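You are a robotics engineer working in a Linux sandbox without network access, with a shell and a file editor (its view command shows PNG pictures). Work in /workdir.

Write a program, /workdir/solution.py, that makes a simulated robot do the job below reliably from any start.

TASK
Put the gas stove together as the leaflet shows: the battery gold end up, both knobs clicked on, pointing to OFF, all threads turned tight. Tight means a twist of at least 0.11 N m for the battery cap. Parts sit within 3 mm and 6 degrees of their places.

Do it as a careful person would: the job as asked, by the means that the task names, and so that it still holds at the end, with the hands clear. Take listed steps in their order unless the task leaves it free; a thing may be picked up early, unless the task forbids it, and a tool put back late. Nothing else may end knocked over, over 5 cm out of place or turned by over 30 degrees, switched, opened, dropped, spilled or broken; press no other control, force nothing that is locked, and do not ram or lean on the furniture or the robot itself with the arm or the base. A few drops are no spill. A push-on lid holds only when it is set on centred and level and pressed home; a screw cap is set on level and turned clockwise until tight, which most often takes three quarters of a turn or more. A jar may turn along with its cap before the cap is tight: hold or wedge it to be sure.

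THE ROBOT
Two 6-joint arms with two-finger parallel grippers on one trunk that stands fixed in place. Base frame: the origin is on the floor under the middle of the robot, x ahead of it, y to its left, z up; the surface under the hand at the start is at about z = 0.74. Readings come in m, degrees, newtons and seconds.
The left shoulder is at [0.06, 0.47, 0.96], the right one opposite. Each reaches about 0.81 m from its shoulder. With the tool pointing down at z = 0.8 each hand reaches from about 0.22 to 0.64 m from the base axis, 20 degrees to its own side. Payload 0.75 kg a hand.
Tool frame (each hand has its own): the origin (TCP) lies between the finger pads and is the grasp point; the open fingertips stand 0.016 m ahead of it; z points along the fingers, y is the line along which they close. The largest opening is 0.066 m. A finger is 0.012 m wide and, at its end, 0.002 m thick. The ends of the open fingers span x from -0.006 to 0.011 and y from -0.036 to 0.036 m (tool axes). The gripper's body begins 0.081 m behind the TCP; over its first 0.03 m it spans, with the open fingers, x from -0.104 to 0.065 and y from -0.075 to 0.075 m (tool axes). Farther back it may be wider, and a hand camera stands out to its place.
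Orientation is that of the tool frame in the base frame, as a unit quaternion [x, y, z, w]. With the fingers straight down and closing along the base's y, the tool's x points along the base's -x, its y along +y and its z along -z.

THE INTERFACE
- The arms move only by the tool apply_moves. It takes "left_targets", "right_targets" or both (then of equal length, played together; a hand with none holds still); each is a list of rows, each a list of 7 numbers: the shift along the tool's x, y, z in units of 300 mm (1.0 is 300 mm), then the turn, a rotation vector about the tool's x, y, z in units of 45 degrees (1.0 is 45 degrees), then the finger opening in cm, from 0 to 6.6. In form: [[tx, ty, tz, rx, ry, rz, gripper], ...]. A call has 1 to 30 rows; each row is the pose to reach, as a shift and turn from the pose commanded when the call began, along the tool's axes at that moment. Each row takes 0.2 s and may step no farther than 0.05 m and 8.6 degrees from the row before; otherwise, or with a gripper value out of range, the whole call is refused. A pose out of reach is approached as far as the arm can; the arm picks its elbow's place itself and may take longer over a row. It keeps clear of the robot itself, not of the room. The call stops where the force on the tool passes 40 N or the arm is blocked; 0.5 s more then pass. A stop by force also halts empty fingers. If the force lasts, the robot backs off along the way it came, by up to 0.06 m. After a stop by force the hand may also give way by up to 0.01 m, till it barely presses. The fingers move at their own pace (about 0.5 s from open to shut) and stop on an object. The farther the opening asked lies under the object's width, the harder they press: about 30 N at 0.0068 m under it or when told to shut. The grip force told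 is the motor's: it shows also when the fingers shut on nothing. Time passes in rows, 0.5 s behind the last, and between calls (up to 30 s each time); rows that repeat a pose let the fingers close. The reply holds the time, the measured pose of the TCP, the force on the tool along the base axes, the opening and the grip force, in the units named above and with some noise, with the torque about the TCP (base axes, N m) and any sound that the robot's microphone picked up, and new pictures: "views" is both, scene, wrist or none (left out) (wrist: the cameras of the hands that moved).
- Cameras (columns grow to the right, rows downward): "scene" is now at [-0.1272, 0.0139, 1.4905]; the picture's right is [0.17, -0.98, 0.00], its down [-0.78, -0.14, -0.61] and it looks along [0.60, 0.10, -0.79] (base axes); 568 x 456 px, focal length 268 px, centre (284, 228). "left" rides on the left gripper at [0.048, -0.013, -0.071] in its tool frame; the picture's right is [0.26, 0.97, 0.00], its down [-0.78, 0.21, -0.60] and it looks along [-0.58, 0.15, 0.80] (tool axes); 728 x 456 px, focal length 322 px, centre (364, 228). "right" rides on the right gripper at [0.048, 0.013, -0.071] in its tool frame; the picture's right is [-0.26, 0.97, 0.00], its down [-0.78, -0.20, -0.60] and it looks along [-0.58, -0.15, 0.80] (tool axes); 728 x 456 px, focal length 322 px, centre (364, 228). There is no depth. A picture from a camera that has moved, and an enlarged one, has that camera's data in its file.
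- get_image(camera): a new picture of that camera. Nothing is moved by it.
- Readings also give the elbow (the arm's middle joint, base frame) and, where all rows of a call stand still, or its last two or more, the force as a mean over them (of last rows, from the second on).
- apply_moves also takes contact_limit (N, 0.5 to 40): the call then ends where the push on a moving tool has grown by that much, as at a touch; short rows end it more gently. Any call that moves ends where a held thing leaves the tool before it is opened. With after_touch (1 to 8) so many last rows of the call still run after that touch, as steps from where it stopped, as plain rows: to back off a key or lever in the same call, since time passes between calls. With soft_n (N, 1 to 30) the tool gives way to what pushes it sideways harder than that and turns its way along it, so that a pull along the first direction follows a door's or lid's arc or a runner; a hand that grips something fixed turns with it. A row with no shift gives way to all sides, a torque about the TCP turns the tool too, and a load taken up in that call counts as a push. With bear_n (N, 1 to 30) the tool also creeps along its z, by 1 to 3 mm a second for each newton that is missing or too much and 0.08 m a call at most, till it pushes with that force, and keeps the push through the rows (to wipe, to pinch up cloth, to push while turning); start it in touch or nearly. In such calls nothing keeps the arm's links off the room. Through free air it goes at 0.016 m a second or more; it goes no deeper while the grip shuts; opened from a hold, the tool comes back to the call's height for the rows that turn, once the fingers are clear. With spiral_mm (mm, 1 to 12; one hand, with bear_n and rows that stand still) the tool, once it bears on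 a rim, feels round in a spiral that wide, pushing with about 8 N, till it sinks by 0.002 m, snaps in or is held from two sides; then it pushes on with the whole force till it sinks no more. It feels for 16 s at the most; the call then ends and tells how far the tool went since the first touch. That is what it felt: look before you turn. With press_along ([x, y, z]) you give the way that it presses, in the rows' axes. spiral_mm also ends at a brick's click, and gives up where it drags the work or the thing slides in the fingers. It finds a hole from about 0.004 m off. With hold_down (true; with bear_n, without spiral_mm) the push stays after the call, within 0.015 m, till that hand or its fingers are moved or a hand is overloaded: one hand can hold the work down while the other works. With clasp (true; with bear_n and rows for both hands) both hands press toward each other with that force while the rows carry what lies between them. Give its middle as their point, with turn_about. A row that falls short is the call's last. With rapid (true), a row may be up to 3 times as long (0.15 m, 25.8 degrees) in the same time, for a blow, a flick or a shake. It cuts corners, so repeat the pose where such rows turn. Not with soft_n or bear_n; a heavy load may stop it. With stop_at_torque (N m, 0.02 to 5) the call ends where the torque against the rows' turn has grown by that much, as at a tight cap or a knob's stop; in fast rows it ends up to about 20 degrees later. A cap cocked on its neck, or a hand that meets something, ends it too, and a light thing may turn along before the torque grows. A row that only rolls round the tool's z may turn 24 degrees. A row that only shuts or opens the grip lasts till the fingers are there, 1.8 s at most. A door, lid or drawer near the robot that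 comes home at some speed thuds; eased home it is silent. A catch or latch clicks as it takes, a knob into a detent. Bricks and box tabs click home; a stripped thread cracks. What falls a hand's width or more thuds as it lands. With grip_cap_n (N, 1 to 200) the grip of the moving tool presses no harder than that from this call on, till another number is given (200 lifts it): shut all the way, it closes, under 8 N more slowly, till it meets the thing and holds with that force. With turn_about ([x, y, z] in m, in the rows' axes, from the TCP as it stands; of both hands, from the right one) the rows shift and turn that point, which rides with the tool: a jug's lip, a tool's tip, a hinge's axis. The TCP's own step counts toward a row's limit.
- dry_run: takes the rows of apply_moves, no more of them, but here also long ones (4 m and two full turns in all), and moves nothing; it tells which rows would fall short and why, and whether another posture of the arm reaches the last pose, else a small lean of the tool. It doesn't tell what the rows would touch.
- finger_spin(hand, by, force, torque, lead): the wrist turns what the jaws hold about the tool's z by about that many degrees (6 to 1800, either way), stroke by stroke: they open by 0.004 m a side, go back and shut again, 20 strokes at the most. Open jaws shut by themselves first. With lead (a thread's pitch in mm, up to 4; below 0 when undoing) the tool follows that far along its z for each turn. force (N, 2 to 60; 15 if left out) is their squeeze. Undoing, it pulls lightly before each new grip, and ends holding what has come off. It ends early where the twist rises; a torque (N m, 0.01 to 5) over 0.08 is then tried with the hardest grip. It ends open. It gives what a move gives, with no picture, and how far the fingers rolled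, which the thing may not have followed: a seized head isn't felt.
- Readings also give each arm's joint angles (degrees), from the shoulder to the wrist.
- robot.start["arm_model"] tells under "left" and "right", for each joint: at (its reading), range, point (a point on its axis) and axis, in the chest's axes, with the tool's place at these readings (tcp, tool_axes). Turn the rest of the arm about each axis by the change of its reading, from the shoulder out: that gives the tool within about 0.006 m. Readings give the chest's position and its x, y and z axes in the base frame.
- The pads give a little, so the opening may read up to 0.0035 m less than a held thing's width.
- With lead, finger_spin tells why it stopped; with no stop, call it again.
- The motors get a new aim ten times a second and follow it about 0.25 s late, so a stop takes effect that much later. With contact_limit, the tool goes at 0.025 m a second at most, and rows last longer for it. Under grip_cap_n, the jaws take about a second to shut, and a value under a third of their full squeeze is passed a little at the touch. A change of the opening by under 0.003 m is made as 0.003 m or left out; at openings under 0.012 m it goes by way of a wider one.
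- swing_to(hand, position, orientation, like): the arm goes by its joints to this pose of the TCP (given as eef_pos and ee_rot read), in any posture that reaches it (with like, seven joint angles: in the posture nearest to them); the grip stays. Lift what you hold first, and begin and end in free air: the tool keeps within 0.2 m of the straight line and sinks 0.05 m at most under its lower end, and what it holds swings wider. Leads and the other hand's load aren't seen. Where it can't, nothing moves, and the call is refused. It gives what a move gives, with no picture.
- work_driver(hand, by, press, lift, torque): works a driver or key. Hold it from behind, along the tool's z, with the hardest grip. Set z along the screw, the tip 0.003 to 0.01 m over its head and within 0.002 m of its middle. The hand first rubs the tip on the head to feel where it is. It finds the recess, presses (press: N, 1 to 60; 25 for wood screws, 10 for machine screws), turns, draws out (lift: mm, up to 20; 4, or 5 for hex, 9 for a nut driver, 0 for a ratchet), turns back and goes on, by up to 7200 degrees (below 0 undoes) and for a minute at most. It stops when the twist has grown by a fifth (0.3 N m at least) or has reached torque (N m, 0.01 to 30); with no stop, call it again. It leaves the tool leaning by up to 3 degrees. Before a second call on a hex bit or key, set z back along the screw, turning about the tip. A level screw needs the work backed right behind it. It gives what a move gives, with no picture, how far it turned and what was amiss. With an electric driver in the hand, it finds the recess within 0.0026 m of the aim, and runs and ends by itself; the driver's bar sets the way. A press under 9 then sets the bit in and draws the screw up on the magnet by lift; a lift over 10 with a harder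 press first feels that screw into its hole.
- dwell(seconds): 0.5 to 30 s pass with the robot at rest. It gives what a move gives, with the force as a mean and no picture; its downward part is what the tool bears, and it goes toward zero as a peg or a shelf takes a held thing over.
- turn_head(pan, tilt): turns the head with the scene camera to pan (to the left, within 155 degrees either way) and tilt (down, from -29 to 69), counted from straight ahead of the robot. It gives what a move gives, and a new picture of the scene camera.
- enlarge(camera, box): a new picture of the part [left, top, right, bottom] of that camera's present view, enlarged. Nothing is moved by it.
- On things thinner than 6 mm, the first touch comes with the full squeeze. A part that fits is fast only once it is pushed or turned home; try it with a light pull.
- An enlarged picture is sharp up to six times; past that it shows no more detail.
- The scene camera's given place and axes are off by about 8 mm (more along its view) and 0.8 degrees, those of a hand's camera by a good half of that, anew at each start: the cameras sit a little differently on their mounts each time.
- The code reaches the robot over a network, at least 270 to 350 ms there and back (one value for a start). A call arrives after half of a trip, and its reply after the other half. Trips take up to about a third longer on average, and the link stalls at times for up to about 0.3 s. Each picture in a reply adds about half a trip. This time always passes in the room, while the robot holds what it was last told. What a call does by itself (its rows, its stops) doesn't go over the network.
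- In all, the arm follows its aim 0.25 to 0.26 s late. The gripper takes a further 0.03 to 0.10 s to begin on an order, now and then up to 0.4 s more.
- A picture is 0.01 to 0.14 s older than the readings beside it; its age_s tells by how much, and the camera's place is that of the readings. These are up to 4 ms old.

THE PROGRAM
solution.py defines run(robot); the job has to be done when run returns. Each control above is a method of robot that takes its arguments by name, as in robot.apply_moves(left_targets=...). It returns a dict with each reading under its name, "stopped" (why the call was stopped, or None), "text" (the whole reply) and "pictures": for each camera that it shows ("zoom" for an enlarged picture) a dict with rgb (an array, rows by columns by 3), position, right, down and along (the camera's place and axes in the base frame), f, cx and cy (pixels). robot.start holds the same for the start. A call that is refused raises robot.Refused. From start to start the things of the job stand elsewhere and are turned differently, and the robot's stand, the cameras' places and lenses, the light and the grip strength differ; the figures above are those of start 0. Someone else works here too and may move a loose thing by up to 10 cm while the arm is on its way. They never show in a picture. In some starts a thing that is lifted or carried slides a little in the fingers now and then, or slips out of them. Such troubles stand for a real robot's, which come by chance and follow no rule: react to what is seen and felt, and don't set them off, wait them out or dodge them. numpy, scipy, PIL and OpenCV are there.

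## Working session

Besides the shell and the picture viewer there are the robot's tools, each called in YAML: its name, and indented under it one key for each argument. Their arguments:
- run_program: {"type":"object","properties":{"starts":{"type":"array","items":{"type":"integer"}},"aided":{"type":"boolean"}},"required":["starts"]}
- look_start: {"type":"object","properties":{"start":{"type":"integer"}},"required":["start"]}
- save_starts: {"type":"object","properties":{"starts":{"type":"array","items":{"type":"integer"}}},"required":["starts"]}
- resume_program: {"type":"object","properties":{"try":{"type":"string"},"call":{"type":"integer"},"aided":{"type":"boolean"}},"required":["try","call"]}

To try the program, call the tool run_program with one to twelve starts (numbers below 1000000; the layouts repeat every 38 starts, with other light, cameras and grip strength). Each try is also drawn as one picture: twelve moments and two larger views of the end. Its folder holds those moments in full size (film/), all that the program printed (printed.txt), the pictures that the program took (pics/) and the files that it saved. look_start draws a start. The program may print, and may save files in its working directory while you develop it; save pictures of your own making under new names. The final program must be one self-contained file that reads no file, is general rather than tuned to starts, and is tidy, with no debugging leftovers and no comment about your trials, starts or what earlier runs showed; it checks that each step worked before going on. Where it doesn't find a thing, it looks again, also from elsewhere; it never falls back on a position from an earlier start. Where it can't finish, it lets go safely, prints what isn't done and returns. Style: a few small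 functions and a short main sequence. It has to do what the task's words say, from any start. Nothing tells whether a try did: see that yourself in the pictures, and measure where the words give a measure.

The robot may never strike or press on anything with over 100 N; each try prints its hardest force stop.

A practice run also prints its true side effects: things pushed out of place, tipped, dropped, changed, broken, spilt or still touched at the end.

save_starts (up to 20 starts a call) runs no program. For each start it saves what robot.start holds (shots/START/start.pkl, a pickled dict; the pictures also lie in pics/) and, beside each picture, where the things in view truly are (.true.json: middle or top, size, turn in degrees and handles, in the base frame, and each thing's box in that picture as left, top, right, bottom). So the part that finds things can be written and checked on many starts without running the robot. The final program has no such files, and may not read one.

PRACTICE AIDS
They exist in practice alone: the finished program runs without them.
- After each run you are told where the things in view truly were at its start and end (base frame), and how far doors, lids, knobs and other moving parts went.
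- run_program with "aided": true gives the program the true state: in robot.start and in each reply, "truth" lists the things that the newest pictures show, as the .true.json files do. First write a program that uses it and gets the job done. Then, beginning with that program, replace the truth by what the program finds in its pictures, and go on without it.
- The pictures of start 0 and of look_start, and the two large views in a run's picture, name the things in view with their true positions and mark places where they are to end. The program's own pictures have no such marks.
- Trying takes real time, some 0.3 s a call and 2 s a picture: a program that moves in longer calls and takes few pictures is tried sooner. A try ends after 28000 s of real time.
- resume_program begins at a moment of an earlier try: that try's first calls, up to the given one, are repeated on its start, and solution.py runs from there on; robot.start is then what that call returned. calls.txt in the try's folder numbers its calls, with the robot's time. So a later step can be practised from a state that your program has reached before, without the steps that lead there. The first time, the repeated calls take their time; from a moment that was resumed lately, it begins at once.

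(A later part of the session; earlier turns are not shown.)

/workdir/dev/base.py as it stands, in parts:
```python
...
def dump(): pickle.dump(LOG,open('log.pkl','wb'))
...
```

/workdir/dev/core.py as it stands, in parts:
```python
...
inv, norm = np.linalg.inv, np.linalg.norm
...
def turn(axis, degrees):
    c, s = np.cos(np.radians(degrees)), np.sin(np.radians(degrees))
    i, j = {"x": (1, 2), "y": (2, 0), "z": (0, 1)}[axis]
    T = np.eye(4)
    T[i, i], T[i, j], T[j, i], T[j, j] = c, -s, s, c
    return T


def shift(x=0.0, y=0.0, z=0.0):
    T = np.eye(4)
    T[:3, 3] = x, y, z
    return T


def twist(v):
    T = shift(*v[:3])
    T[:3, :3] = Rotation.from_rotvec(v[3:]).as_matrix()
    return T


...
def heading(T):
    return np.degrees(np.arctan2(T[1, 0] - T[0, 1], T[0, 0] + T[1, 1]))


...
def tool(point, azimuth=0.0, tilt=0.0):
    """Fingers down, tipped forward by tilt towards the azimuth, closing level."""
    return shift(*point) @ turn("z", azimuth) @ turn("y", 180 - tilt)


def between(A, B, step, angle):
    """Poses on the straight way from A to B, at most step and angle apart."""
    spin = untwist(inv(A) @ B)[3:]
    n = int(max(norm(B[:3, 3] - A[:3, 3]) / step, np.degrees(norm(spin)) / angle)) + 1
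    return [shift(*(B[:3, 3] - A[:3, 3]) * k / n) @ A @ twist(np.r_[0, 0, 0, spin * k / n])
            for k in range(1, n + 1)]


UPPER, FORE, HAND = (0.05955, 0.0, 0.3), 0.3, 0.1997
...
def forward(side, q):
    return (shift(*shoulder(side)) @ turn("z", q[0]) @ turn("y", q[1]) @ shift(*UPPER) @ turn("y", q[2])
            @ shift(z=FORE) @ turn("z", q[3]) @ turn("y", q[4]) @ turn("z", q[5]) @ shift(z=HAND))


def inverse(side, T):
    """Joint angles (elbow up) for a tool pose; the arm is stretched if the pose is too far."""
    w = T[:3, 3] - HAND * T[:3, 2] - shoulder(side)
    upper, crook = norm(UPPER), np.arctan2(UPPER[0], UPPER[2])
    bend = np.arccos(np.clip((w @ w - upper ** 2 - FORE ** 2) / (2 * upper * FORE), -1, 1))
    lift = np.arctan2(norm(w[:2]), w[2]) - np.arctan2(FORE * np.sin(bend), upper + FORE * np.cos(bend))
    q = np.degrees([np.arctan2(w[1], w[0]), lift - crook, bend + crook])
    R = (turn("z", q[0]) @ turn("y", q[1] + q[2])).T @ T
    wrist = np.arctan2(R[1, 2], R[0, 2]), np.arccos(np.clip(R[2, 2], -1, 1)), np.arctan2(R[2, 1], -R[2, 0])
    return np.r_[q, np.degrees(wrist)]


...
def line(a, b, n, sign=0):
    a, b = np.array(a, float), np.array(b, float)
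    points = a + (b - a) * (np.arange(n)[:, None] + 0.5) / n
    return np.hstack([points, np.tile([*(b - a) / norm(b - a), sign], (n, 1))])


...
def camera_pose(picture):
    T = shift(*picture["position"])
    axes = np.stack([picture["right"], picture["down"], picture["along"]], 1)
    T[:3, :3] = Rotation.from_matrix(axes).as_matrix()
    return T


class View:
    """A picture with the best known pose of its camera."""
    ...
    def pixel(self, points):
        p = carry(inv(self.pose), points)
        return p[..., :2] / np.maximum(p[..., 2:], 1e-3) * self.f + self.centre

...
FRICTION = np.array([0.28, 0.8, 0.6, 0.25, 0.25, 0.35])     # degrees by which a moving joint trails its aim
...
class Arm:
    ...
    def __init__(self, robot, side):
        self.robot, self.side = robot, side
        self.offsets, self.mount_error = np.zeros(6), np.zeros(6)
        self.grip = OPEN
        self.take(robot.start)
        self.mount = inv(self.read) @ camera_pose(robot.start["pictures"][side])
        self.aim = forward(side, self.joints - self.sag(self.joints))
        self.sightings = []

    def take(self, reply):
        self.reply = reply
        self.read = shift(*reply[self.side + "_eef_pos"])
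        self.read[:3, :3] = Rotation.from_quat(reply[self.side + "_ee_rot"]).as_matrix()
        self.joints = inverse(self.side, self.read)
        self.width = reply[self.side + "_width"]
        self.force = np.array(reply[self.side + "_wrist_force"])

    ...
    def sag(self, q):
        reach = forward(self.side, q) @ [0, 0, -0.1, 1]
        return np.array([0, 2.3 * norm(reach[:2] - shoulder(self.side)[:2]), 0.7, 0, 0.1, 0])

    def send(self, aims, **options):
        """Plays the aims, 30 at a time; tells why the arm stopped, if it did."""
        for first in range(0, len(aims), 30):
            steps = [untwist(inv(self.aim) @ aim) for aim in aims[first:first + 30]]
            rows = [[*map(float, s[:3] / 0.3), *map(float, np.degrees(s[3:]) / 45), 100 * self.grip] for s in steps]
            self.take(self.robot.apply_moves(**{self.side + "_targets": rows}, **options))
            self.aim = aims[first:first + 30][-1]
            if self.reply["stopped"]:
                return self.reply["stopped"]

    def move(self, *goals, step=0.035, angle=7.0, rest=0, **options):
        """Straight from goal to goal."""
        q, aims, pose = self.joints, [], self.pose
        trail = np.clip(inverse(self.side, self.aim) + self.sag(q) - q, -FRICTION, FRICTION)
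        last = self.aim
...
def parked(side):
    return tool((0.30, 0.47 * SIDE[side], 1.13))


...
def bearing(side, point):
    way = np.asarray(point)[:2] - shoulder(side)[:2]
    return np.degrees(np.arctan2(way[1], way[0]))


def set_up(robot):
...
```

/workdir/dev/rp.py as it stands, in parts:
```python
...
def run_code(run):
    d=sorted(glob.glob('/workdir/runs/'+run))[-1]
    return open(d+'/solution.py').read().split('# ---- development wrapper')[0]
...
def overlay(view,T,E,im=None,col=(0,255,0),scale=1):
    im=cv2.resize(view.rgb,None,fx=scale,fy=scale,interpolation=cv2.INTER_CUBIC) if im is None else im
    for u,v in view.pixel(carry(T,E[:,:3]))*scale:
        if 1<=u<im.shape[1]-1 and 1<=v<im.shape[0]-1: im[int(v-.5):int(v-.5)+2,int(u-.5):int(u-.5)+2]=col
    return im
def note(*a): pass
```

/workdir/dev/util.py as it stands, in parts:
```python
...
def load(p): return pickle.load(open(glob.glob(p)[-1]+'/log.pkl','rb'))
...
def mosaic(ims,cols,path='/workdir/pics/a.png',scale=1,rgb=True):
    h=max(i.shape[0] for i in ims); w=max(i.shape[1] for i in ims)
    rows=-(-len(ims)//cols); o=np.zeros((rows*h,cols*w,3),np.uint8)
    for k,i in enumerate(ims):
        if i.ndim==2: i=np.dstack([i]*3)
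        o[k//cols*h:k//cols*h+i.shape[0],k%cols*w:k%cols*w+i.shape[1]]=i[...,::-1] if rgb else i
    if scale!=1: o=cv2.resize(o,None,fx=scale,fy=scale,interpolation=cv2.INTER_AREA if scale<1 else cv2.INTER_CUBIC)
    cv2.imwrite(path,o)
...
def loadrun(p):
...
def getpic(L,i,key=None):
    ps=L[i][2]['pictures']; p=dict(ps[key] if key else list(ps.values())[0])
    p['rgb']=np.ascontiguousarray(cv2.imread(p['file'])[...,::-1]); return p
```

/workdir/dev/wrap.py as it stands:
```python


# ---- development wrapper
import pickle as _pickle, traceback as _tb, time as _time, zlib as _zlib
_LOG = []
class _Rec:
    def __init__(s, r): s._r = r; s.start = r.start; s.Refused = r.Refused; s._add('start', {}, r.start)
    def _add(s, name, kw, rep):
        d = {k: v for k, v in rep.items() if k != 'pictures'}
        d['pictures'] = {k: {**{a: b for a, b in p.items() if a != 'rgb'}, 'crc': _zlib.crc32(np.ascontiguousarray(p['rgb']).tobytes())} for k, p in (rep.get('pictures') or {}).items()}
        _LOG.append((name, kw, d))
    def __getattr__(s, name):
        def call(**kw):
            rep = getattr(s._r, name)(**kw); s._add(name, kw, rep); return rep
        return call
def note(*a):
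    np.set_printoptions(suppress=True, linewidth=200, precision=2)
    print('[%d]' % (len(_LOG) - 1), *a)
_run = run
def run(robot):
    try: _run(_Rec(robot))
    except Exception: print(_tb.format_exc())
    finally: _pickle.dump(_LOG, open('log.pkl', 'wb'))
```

View /workdir/pics/a.png

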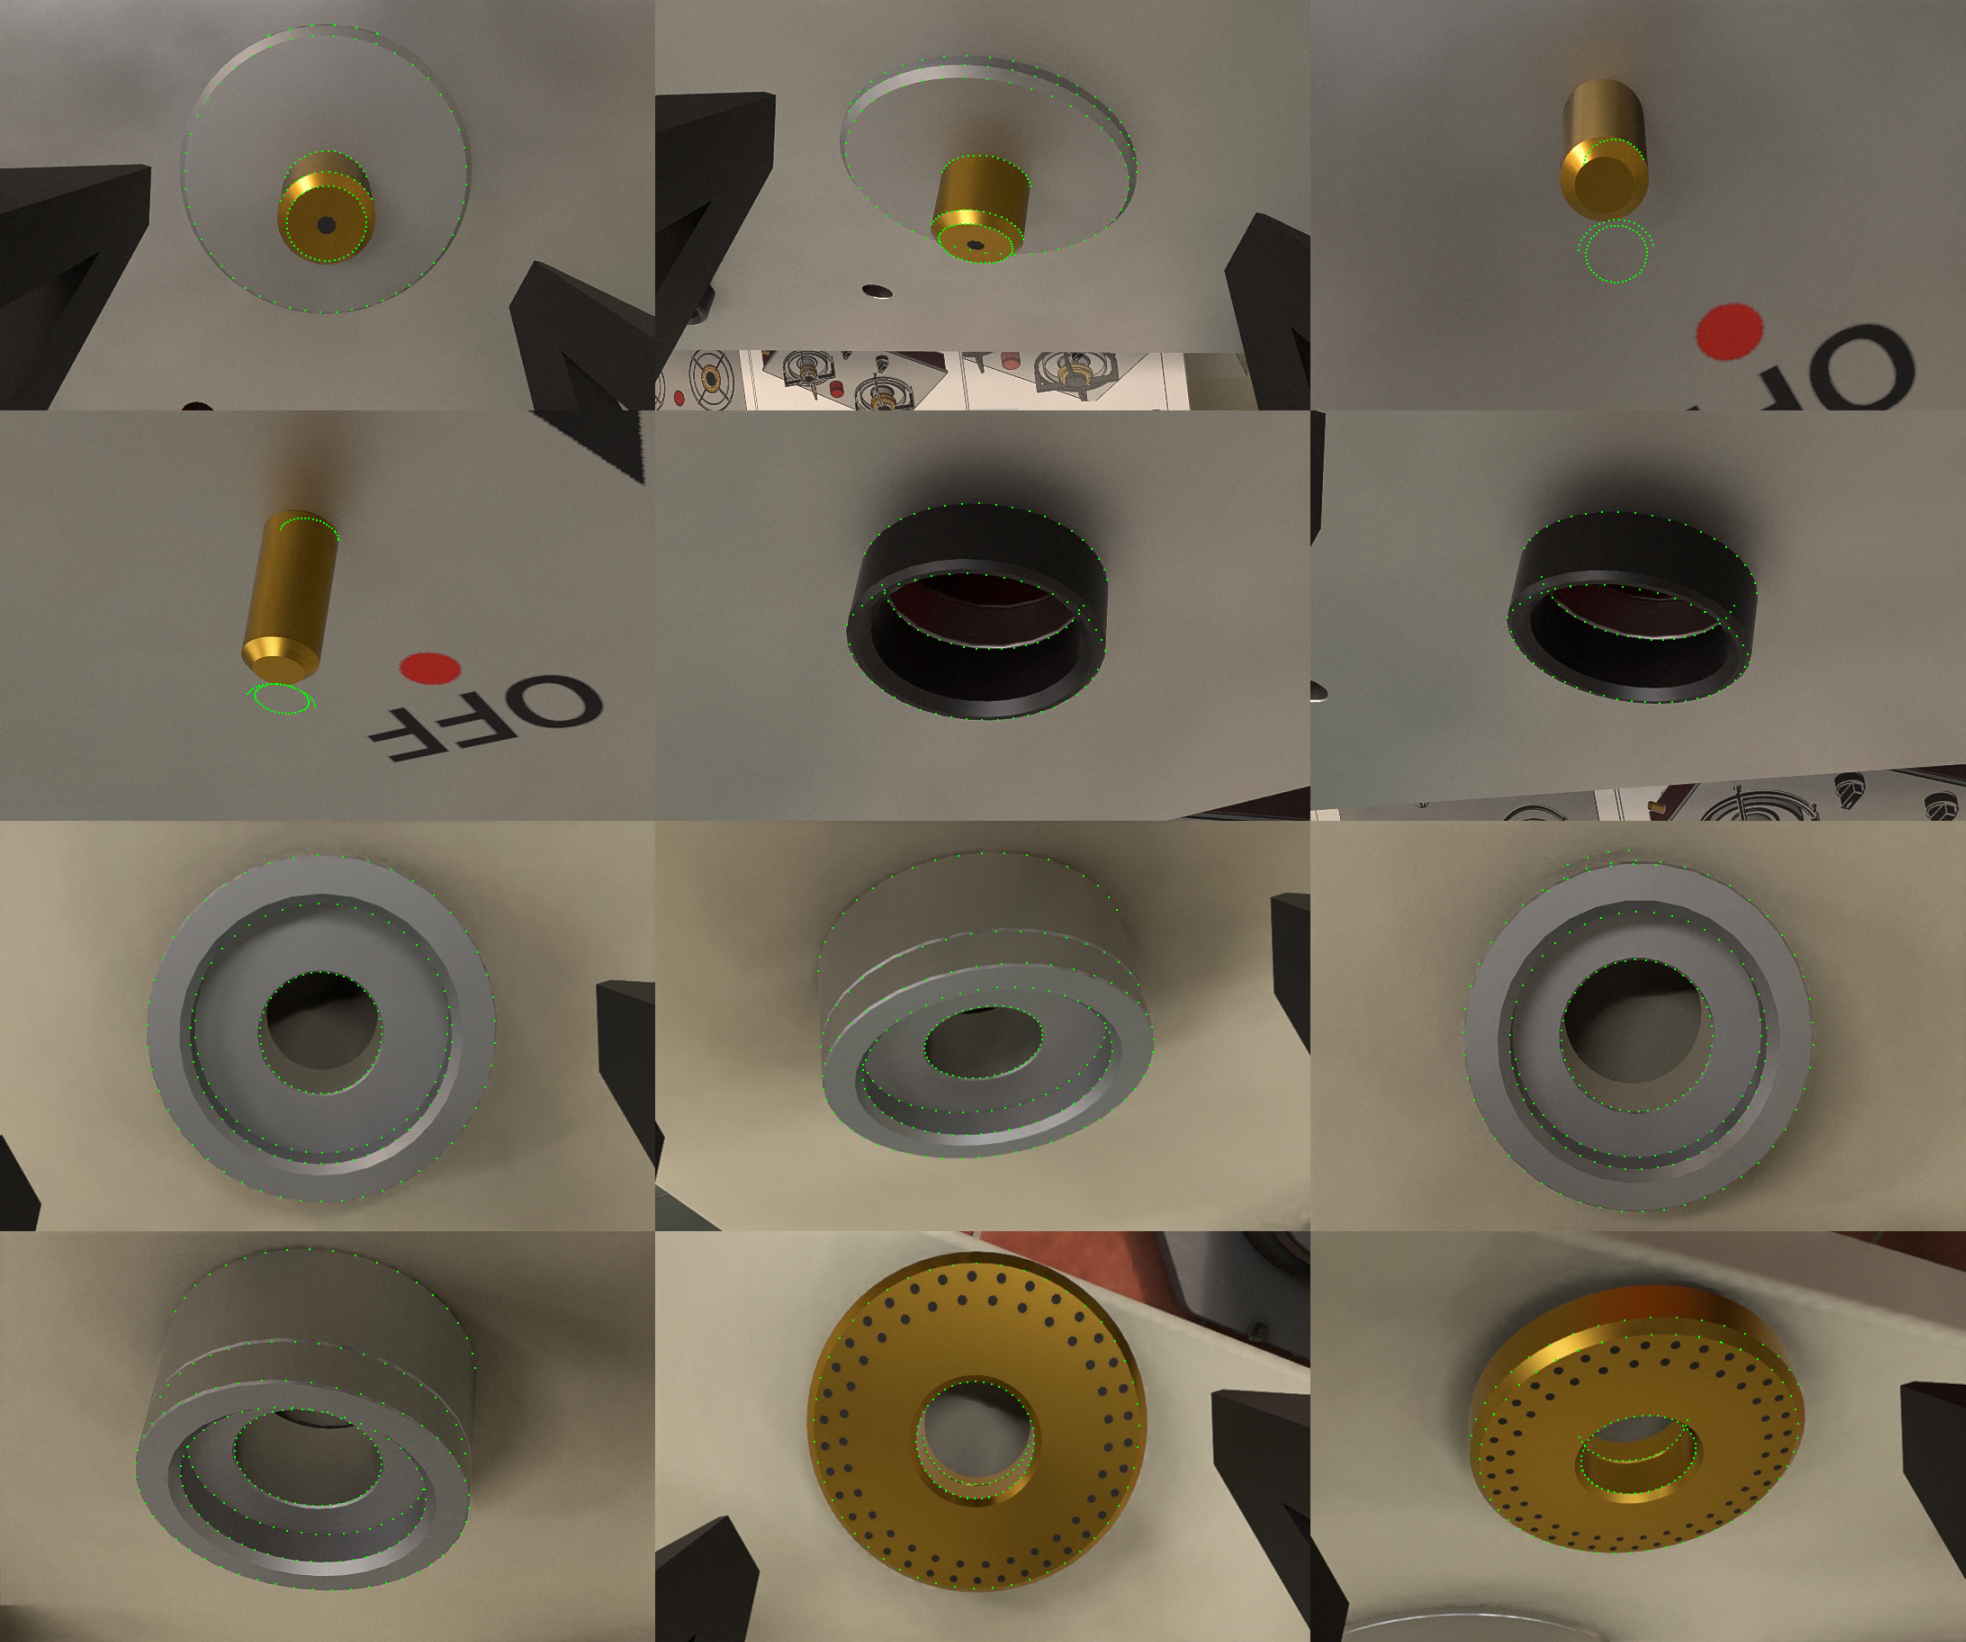

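```bash
cd /workdir
python3 - <<'EOF'
s=open('/workdir/dev/core.py').read()
s=s.replace('''        self.aim = forward(side, self.joints - self.sag(self.joints))
        self.sightings = []
''','''        self.sightings = []
        self.swing(self.read)

    def swing(self, aim):
        """The one absolute command, after which the arm's aim is known again."""
        quaternion = Rotation.from_matrix(aim[:3, :3]).as_quat()
        self.take(self.robot.swing_to(hand=self.side, position=aim[:3, 3].tolist(), orientation=quaternion.tolist()))
        self.aim = aim
''')
s=s.replace('''            if self.reply["stopped"]:
                return self.reply["stopped"]
''','''            if self.reply["stopped"]:
                self.aim = self.read
                return self.reply["stopped"]
            if "out of reach" in self.reply["text"]:
                self.swing(self.read)
                return "out of reach"
''')
s=s.replace("(2 * upper * FORE), -1, 1))","(2 * upper * FORE), -1, 0.965))")
open('/workdir/dev/core.py','w').write(s)
EOF
cat > dev/e4.py <<'EOF'

def truth(robot,name):
    return [t for t in robot.start['truth'] if t['name']==name]
def zoom_at(robot,arm,P,r):
    view=View(robot.start['pictures'][arm.side],arm.pose@arm.mount@twist(arm.mount_error))
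    u,v=view.pixel(P); w=min(max(r*view.f/norm(P-view.pose[:3,3])*1.3,38),200)
    u=np.clip(u,1.6*w,728-1.6*w); v=np.clip(v,w,456-w)
    return robot.enlarge(camera=arm.side,box=[float(x) for x in (u-1.6*w,v-w,u+1.6*w,v+w)])
def run(robot):
    arms,stove,view=set_up(robot)
    note('stove',stove[:3,3]*1e3,heading(stove),truth(robot,'gas stove')[0]['centre'])
    for a in arms.values(): note(a.side,len(a.sightings),a.offsets,a.mount_error[:3]*1e3,np.degrees(a.mount_error[3:]))
    a=arms['left']; D=[]
    def rec(tag): D.append((tag,inverse('left',a.aim),a.joints,a.force,a.aim,a.read))
    T=tool((.47,.18,.9),-35,5)
    a.move(T); rec('start')
    q=inverse('left',a.aim)
    for k in range(40):
        q=q+np.array([.04,.06,-.08,.04,.04,.04]); a.send([forward('left',q)]); rec('creep')
    for k in range(4): a.send([a.aim]*3); rec('still')
    for k in range(50):
        q=q-np.array([.04,.06,-.08,.04,.04,.04]); a.send([forward('left',q)]); rec('back')
    rng=np.random.default_rng(0); q0=inverse('left',T)
    for k in range(12):
        a.move(shift(*rng.uniform(-.02,.02,3))@T); 
        a.send(between(a.aim,forward('left',q0),.04,8)+[forward('left',q0+FRICTION*m) for m in np.repeat([2,-1.7,1.45,-1.25,1.05,-.9,.7,-.5,0],2)]); rec('dither')
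    for k in range(12):
        a.move(shift(*rng.uniform(-.02,.02,3))@T); 
        a.move(shift(z=.02)@T,T); rec('from above')
    _pickle.dump(D,open('dyn.pkl','wb'))
    a.move(shift(z=.1)@a.pose,parked('left'))
    for t in robot.start['truth']:
        if t['name'] not in('stove knob','igniter battery','battery cap','pan support'): continue
        P=np.array(t['centre']); a=arms['left' if P[1]>0 else 'right']; az=bearing(a.side,P); r=t['size'][0]/2
        if r<.08: r=.025
        for tilt,back,up in [(-10,0.0,.07+r*.5),(25,.03+r,.06)] if r<.08 else [(0,.09,.13),(30,.19,.05)]:
            p=P+turn('z',az)[:3,:3]@[-back,0,up]
            a.move(shift(z=.95-a.pose[2,3])@a.pose,tool((*p[:2],.95),az,tilt),tool(p,az,tilt),rest=1)
            zoom_at(robot,a,P,r*(1 if r<.08 else .8))
            note('part',t['name'],P*1e3,t['yaw'])
        a.move(shift(z=.95-a.pose[2,3])@a.pose,parked(a.side))
EOF
cat dev/core.py dev/e4.py dev/wrap.py > solution.py
```

```text
(no output)
```

run_program:
  starts: [10]
  aided: true

```text
start 10: the program ran to its end; ended at 310 s after 198 calls; force stops 0; side effects: none; picture: runs/007_start10/film.png
truly, at the start (base frame, m): drip ring middle [0.439, -0.386, 0.748], turned -79.0 degrees; large burner base middle [0.273, -0.265, 0.752], turned 69.0 degrees; large flame ring middle [0.447, -0.527, 0.749], turned 18.0 degrees; large burner cap middle [0.291, -0.433, 0.748], turned -57.0 degrees; pan support middle [0.639, -0.422, 0.772], turned -104.0 degrees; drip ring middle [0.351, 0.385, 0.748], turned -2.0 degrees; small burner base middle [0.38, 0.503, 0.752], turned -112.0 degrees; small flame ring middle [0.285, 0.51, 0.749], turned 3.0 degrees; small burner cap middle [0.253, 0.231, 0.748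], turned 134.0 degrees; pan support middle [0.618, 0.401, 0.772], turned 98.0 degrees; igniter battery middle [0.24, 0.099, 0.765], turned 12.0 degrees; stove knob middle [0.265, -0.023, 0.754], turned 58.0 degrees; stove knob middle [0.24, 0.042, 0.754], turned 13.0 degrees; battery cap middle [0.292, -0.092, 0.752], turned -96.0 degrees; gas stove middle [0.465, -0.011, 0.785], turned -90.0 degrees
truly, at the end (base frame, m): drip ring middle [0.439, -0.386, 0.748], turned -79.0 degrees; large burner base middle [0.273, -0.265, 0.752], turned 69.0 degrees; large flame ring middle [0.447, -0.527, 0.749], turned 18.0 degrees; large burner cap middle [0.291, -0.433, 0.748], turned -57.0 degrees; pan support middle [0.639, -0.422, 0.772], turned -104.0 degrees; drip ring middle [0.351, 0.385, 0.748], turned -2.0 degrees; small flame ring middle [0.285, 0.51, 0.749], turned 3.0 degrees; pan support middle [0.618, 0.401, 0.772], turned 98.0 degrees; igniter battery middle [0.24, 0.099, 0.765], turned 12.0 degrees; stove knob middle [0.265, -0.023, 0.754], turned 58.0 degrees; stove knob middle [0.24, 0.042, 0.754], turned 13.0 degrees; battery cap middle [0.292, -0.092, 0.752], turned -96.0 degrees; gas stove middle [0.465, -0.011, 0.785], turned -90.0 degrees
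[40] stove [473.79   4.29 810.26] -0.04828831094056561 [0.465, -0.011, 0.785]
[40] left 5 [ 0.92  0.1  -0.53 -0.63 -0.69 -1.14] [-2.19  2.07  1.45] [-0.1   0.37  0.22]
[40] right 5 [ 0.77  0.26 -0.39 -0.78 -3.18  0.09] [-3.22 -3.36 -2.5 ] [0.04 0.09 0.09]
[186] part pan support [ 639. -422.  772.] -104.0
[188] part pan support [ 639. -422.  772.] -104.0
[191] part pan support [618. 401. 772.] 98.0
[193] part pan support [618. 401. 772.] 98.0
[196] part igniter battery [240.  99. 765.] 12.0
Traceback (most recent call last):
  File "solution.py", line 476, in run
    try: _run(_Rec(robot))
         ~~~~^^^^^^^^^^^^^
  File "solution.py", line 452, in run
    a.move(shift(z=.95-a.pose[2,3])@a.pose,tool((*p[:2],.95),az,tilt),tool(p,az,tilt),rest=1)
    ~~~~~~^^^^^^^^^^^^^^^^^^^^^^^^^^^^^^^^^^^^^^^^^^^^^^^^^^^^^^^^^^^^^^^^^^^^^^^^^^^^^^^^^^^
  File "solution.py", line 302, in move
    return self.send(aims + aims[-1:] * rest, **options)
           ~~~~~~~~~^^^^^^^^^^^^^^^^^^^^^^^^^^^^^^^^^^^^
  File "solution.py", line 288, in send
    self.swing(self.read)
    ~~~~~~~~~~^^^^^^^^^^^
  File "solution.py", line 258, in swing
    self.take(self.robot.swing_to(hand=self.side, position=aim[:3, 3].tolist(), orientation=quaternion.tolist()))
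              ~~~~~~~~~~~~~~~~~~~^^^^^^^^^^^^^^^^^^^^^^^^^^^^^^^^^^^^^^^^^^^^^^^^^^^^^^^^^^^^^^^^^^^^^^^^^^^^^^^
  File "solution.py", line 469, in call
    rep = getattr(s._r, name)(**kw); s._add(name, kw, rep); return rep
Refused: it found no way there; nothing moved
```

```bash
cd /workdir; python3 -c "
exec(open('dev/util.py').read())
D=pickle.load(open(glob.glob('runs/007*')[0]+'/dyn.pkl','rb'))
q0=D[0][1]
for k,d in enumerate(D):
    if d[0] in('creep','still') and k<45 and k>14 or d[0] in ('dither','from above'): print(d[0],(d[1]-q0)[[0,1,2]],d[2]-d[1],(d[5]-d[4])[:3,3]*1e3,d[3])
L=loadrun('007*')
idx=[i for i,l in enumerate(L) if l[0]=='enlarge' and i>50]; print(idx)
mosaic([getpic(L,i)['rgb'] for i in idx],3,scale=.9)
"
```

```text
creep [ 0.6  0.9 -1.2] [-0.13  0.49  0.79 -0.27  0.28 -0.1 ] [-5.54  1.54 -8.56] [-6.4  3.4 -0.4]
creep [ 0.64  0.96 -1.28] [-0.19  0.48  0.78 -0.31  0.27 -0.16] [-5.89  0.96 -8.45] [-4.5  2.5  0.6]
creep [ 0.68  1.02 -1.36] [-0.14  0.5   0.82 -0.35  0.19 -0.21] [-5.63  1.19 -8.84] [-5.3  3.9  0.2]
creep [ 0.72  1.08 -1.44] [-0.16  0.47  0.83 -0.4   0.19 -0.24] [-5.88  0.91 -8.62] [-5.9  3.9  0.1]
creep [ 0.76  1.14 -1.52] [-0.15  0.44  0.95 -0.06  0.07 -0.11] [-5.32  1.93 -8.91] [-5.3  3.7  0.1]
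creep [ 0.8  1.2 -1.6] [-0.18  0.43  0.92 -0.1   0.09 -0.13] [-5.47  1.55 -8.69] [-4.4  3.7  0.5]
creep [ 0.84  1.26 -1.68] [-0.22  0.43  0.95 -0.14  0.03 -0.17] [-5.71  1.17 -8.88] [-6.   3.9 -1.2]
creep [ 0.88  1.32 -1.76] [-0.26  0.53  0.65 -0.18  0.21 -0.21] [-5.35  0.29 -8.26] [-5.3  3.4 -0.1]
creep [ 0.92  1.38 -1.84] [-0.2   0.56  0.76 -0.22  0.05 -0.3 ] [-5.2   0.61 -9.05] [-6.6  4.1 -0.7]
creep [ 0.96  1.44 -1.92] [-0.13  0.63  0.74 -0.3   0.09 -0.31] [-5.04  1.03 -9.53] [-6.5  4.3 -0.3]
creep [ 1.   1.5 -2. ] [-0.15  0.52  0.88 -0.31 -0.07 -0.35] [-5.18  0.84 -9.31] [-6.2  2.5 -0.4]
creep [ 1.04  1.56 -2.08] [-0.11  0.55  0.81 -0.24 -0.02 -0.34] [-4.72  1.26 -9.2 ] [-5.8  3.9 -0.4]
creep [ 1.08  1.62 -2.16] [-0.12  0.52  0.82 -0.28 -0.02 -0.35] [-4.87  1.08 -8.98] [-4.3  2.2 -0.8]
creep [ 1.12  1.68 -2.24] [-0.12  0.59  0.6  -0.33  0.47  0.02] [-5.51  1.29 -8.57] [-7.   4.1 -1.2]
creep [ 1.16  1.74 -2.32] [-0.16  0.65  0.48 -0.37  0.51 -0.02] [-5.45  0.71 -8.45] [-7.1  3.5  0. ]
creep [ 1.2  1.8 -2.4] [-0.12  0.62  0.54 -0.41  0.46  0.03] [-5.39  0.92 -8.53] [-6.8  3.6 -0.9]
creep [ 1.24  1.86 -2.48] [-0.11  0.59  0.58 -0.08  0.41  0.16] [-4.73  1.83 -8.42] [-6.8  4.7 -0.1]
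creep [ 1.28  1.92 -2.56] [-0.15  0.61  0.5  -0.12  0.45  0.13] [-4.77  1.35 -8.2 ] [-6.3  4.2 -0.5]
creep [ 1.32  1.98 -2.64] [-0.18  0.62  0.44 -0.16  0.48  0.09] [-4.91  0.86 -7.98] [-6.   4.3 -0.9]
creep [ 1.36  2.04 -2.72] [-0.21  0.58  0.46 -0.2   0.48  0.07] [-5.15  0.57 -7.77] [-5.6  3.6 -0.5]
creep [ 1.4  2.1 -2.8] [-0.18  0.62  0.56 -0.24  0.33 -0.05] [-5.09  0.68 -8.55] [-6.6  3.9 -0.4]
creep [ 1.44  2.16 -2.88] [-0.26  0.53  0.67 -0.12  0.21 -0.19] [-5.33  0.39 -8.33] [-5.7  3.1 -0.5]
creep [ 1.48  2.22 -2.96] [-0.19  0.59  0.62 -0.2   0.29 -0.2 ] [-5.17  0.8  -8.62] [-5.6  3.4 -0.6]
creep [ 1.52  2.28 -3.04] [-0.11  0.55  0.65 -0.25  0.27 -0.12] [-4.9   1.31 -8.4 ] [-6.5  3.7 -0.1]
creep [ 1.56  2.34 -3.12] [-0.15  0.45  0.78 -0.26  0.11 -0.18] [-5.14  0.91 -8.18] [-5.6  3.6 -1.1]
creep [ 1.6  2.4 -3.2] [-0.12  0.39  0.77 -0.04  0.11  0.02] [-4.48  1.62 -7.57] [-6.8  4.9 -0.3]
still [ 1.6  2.4 -3.2] [-0.15  0.45  0.64  0.08  0.21 -0.04] [-4.18  1.62 -7.47] [-5.8  4.1 -0.1]
still [ 1.6  2.4 -3.2] [-0.15  0.49  0.55  0.08  0.26 -0.03] [-3.98  1.52 -7.37] [-5.6  3.2 -0.5]
still [ 1.6  2.4 -3.2] [-0.16  0.53  0.54  0.08  0.23 -0.05] [-3.98  1.32 -7.67] [-5.1  3.  -0.2]
still [ 1.6  2.4 -3.2] [-0.16  0.48  0.61  0.11  0.1  -0.06] [-3.78  1.32 -7.57] [-5.3  3.3 -0.8]
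dither [1.2  0.43 0.77] [ 0.1   1.2   0.65 -0.07 -0.47 -0.07] [ -2.2   2.3 -13.7] [ 3.8 -1.9  0.3]
dither [1.2  0.43 0.77] [-0.18  1.02  0.25 -0.02  0.   -0.22] [ -2.9   0.1 -10.2] [ 1.8 -1.6 -0.2]
dither [1.2  0.43 0.77] [-0.08  1.05  0.54  0.25 -0.   -0.11] [ -3.2   2.4 -12. ] [ 0.8 -0.1  0. ]
dither [1.2  0.43 0.77] [-0.17  0.99  0.76 -0.01  0.25 -0.36] [ -5.7   2.2 -12.6] [-2.   0.9 -1.6]
dither [1.2  0.43 0.77] [-0.06  0.91  0.64 -0.02  0.08 -0.25] [ -4.1   2.2 -11.3] [ 0.3 -1.3  0.5]
dither [1.2  0.43 0.77] [ 0.01  1.    0.72 -0.18 -0.02 -0.01] [ -4.2   2.4 -12.5] [-2.   0.9 -0.5]
dither [1.2  0.43 0.77] [-0.01  1.36  0.65 -0.06  0.08  0.07] [ -4.5   2.8 -15.3] [-0.4  0.6 -1. ]
dither [1.2  0.43 0.77] [-0.01  0.81  1.02 -0.18 -0.12 -0.14] [ -5.1   2.8 -12.3] [-0.1  0.3 -1. ]
dither [1.2  0.43 0.77] [ 0.06  1.17  0.72 -0.03  0.1  -0.02] [ -4.2   3.5 -14. ] [-2.2  1.9 -0.5]
dither [1.2  0.43 0.77] [-0.03  0.83  0.98 -0.14 -0.22 -0.17] [ -4.7   2.5 -12.3] [ 0.7 -0.3  0.5]
dither [1.2  0.43 0.77] [ 0.04  1.29  0.55 -0.03 -0.21  0.11] [ -2.8   2.3 -14.1] [ 3.6 -2.6 -0.1]
dither [1.2  0.43 0.77] [-0.08  1.    0.64 -0.03 -0.38 -0.12] [ -3.    1.2 -12. ] [ 5.4 -3.4  1.5]
from above [ 0.  -0.   1.2] [ 0.05  0.22  0.28 -0.02  0.09  0.1 ] [-1.39  1.46 -3.4 ] [ 1.9 -0.8  2.2]
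from above [ 0.56 -0.    1.2 ] [-0.36  0.66 -0.27  0.16  0.49  0.19] [-2.35 -1.5  -4.48] [ 0.4 -0.9  2.4]
from above [ 0.56 -0.    1.2 ] [-0.13  0.18  0.48  0.12 -0.08 -0.42] [-2.34  0.83 -4.09] [ 0.4 -0.6  2.5]
from above [-0.   0.   1.2] [ 0.15  0.03  0.93  0.12 -0.3   0.04] [-2.03  3.62 -5.08] [ 2.1 -0.6  1.6]
from above [0.  0.  1.2] [ 0.31  0.34  0.5  -0.07 -0.14  0.27] [-0.49  3.46 -5.5 ] [ 0.9 -0.2  1.9]
from above [ 0.  -0.   1.2] [0.25 0.31 0.36 0.07 0.1  0.26] [-0.63  3.41 -4.58] [ 0.9 -0.7  2.2]
from above [ 0.56 -0.    1.2 ] [ 0.02  0.35  0.25 -0.14  0.18 -0.1 ] [-2.01  1.1  -4.38] [ 0.  -1.3  2.8]
from above [ 0.56 -0.    1.2 ] [-0.19  0.25  0.47  0.03 -0.01 -0.22] [-3.01  0.3  -4.58] [ 0.8 -0.4  1.8]
from above [ 0.56 -0.    1.2 ] [-0.09  0.49  0.33  0.   -0.23 -0.38] [-1.56  0.22 -5.89] [ 0.7 -1.5  1.9]
from above [ 0.56 -0.    1.2 ] [-0.37  0.68 -0.03  0.06 -0.03 -0.2 ] [-2.14 -2.12 -5.78] [ 0.5 -1.6  2.4]
from above [-0.   0.   1.2] [-0.08  0.34  0.11 -0.13  0.1   0.16] [-1.69 -0.14 -3.6 ] [ 2.  -0.7  1.8]
from above [ 0.56 -0.    1.2 ] [-0.14  0.37  0.13  0.07  0.1  -0.44] [-1.71 -0.   -3.88] [1.3 0.2 1.8]
[186, 188, 191, 193, 196]
```

View /workdir/pics/a.png

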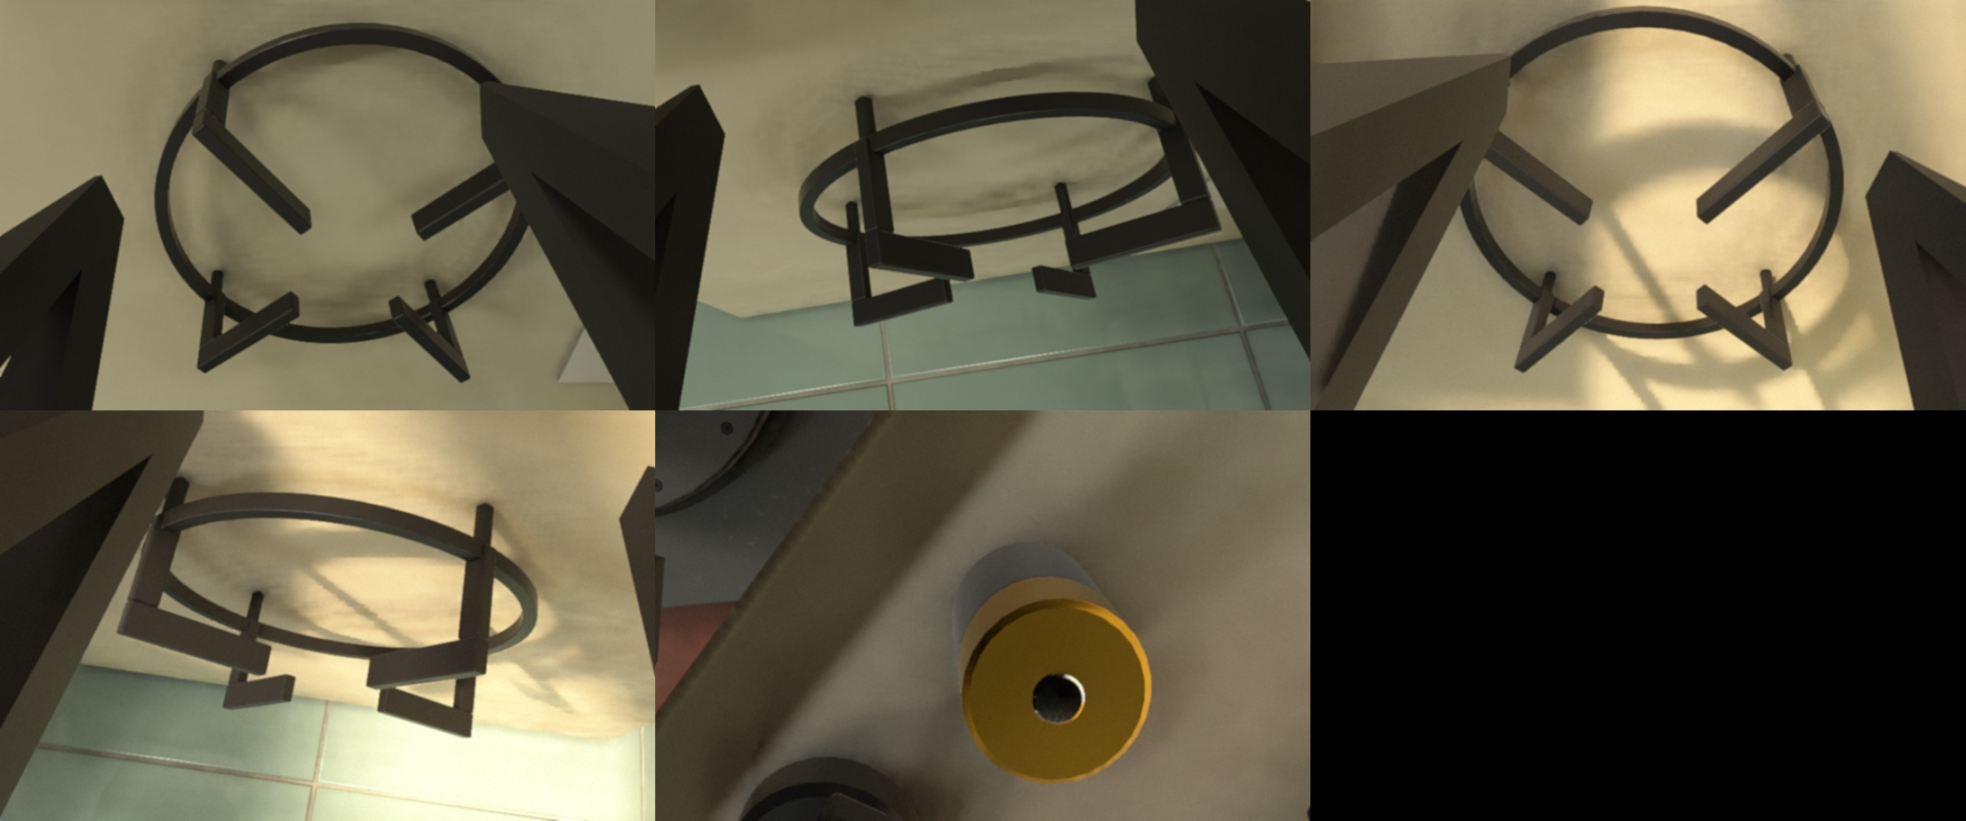

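```bash
cd /workdir; python3 -c "
exec(open('dev/rp.py').read()); exec(run_code('007*'))
L=loadrun('007*')
print(L[-1][2]['text'][-700:]); print(L[-1][2]['left_eef_pos'],L[-1][2]['left_joint angles'])
D=pickle.load(open(glob.glob('runs/007*')[0]+'/dyn.pkl','rb'))
for k in range(15,45,2):
    r=L[41+k][2]; qj=np.delete(r['left_joint angles'],2)*[-1,1,1,-1,1,-1]
    print(qj-D[k][1], D[k][2]-D[k][1], (forward('left',qj)[:3,3]-r['left_eef_pos'])*1e3)
print(L[1][2]['text'][:200],[l for l in L[1][2]['text'].split('\n') if 'swing' in l or 'posture' in l])
ims=[]
for s in (0,1,4):
    d=pickle.load(open(f'shots/{s}/start.pkl','rb')); p=d['pictures']['scene']; v=View(p,camera_pose(p))
    im=cv2.resize(np.uint8(np.clip(p['rgb']*1.8,0,255)),None,fx=1.3,fy=1.3)
    for x,col in((.16,(255,0,0)),(.18,(0,255,0)),(.2,(0,0,255))): overlay(v,np.eye(4),line((x,-.6,.8),(x,.6,.8),40),im,col,1.3)
    ims.append(im)
mosaic(ims+[cv2.imread(sorted(glob.glob('runs/007*/film/*'))[-1])[...,::-1]],2)
"
```

```text
, 135.8, -1.3, 18.6, -0.8]
left_elbow: [0.089, 0.4069, 1.2581]
left hand out of reach, approached as far as the arm can: row 14 (row 14: the arm would meet the robot's body; short by 0.034 m and 0.0 degrees)
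right_eef_pos: [0.2866, -0.472, 1.1363]
right_ee_rot: [0.005, 1.0, 0.007, -0.017]
right_wrist_force: [0.8, 0.4, -0.6]
right_wrist_torque: [0.0, -0.03, -0.03]
right_width: 0.066
right_grip_force: 0.1
right_joint angles: [-1.2, -22.0, 0.0, 97.4, 0.8, 106.5, -0.6]
right_elbow: [0.0029, -0.4692, 1.2601]
left joints allow a turn about the tool's z of: [0.0, -110.0]
chest position: [0.0001, 0.0, 0.9601]
chest axes: [[1.0, 0.0, 0.0], [0.0, 1.0, 0.0], [0.0, 0.0, 1.0]]
head pan, tilt: [1.5, 54.3]
[0.2093, 0.1515, 0.8536] [65.1, 1.8, 0.0, 135.8, -1.3, 18.6, -0.8]
[-0.12  0.54  0.73 -0.33  0.29 -0.1 ] [-0.13  0.49  0.79 -0.27  0.28 -0.1 ] [ 0.06 -0.23 -0.13]
[-0.1   0.52  0.79 -0.31  0.21 -0.18] [-0.14  0.5   0.82 -0.35  0.19 -0.21] [0.28 0.32 0.02]
[-0.18  0.5   0.85  0.01  0.13 -0.16] [-0.15  0.44  0.95 -0.06  0.07 -0.11] [ 0.17 -0.17 -0.01]
[-0.26  0.38  1.01 -0.07  0.05 -0.24] [-0.22  0.43  0.95 -0.14  0.03 -0.17] [-0.33  0.03  0.19]
[-0.24  0.56  0.77 -0.15  0.07 -0.32] [-0.2   0.56  0.76 -0.22  0.05 -0.3 ] [-0.13 -0.04  0.02]
[-0.22  0.54  0.83 -0.23 -0.01 -0.4 ] [-0.15  0.52  0.88 -0.31 -0.07 -0.35] [-0.2  -0.35  0.16]
[-0.1   0.42  0.89 -0.31 -0.09 -0.28] [-0.12  0.52  0.82 -0.28 -0.02 -0.35] [ 0.03 -0.    0.58]
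[-0.18  0.6   0.55 -0.39  0.53  0.04] [-0.16  0.65  0.48 -0.37  0.51 -0.02] [-0.45 -0.04  0.08]
[-0.16  0.58  0.61  0.03  0.45  0.06] [-0.11  0.59  0.58 -0.08  0.41  0.16] [-0.27  0.07 -0.03]
[-0.24  0.66  0.47 -0.05  0.47 -0.02] [-0.18  0.62  0.44 -0.16  0.48  0.09] [-0.21 -0.07 -0.46]
[-0.22  0.64  0.53 -0.13  0.49 -0.1 ] [-0.18  0.62  0.56 -0.24  0.33 -0.05] [-0.37  0.24 -0.04]
[-0.2   0.62  0.59 -0.21  0.41 -0.08] [-0.19  0.59  0.62 -0.2   0.29 -0.2 ] [-0.35  0.05 -0.11]
[-0.18  0.5   0.65 -0.29  0.33 -0.06] [-0.15  0.45  0.78 -0.26  0.11 -0.18] [-0.33 -0.21  0.21]
[-0.12  0.54  0.63  0.07  0.29 -0.1 ] [-0.15  0.45  0.64  0.08  0.21 -0.04] [-0.16  0.36 -0.7 ]
[-0.12  0.54  0.53  0.07  0.29 -0.1 ] [-0.16  0.53  0.54  0.08  0.23 -0.05] [0.06 0.37 0.02]
t: 0.9
left_eef_pos: [0.3069, 0.1769, 1.0635]
left_ee_rot: [0.002, 1.0, 0.011, -0.009]
left_wrist_force: [0.6, -0.2, 2.9]
left_wrist_torque: [0.02, 0.04, 0.02]
left_width: 0.066
left_grip_force: 0.0
l []
```

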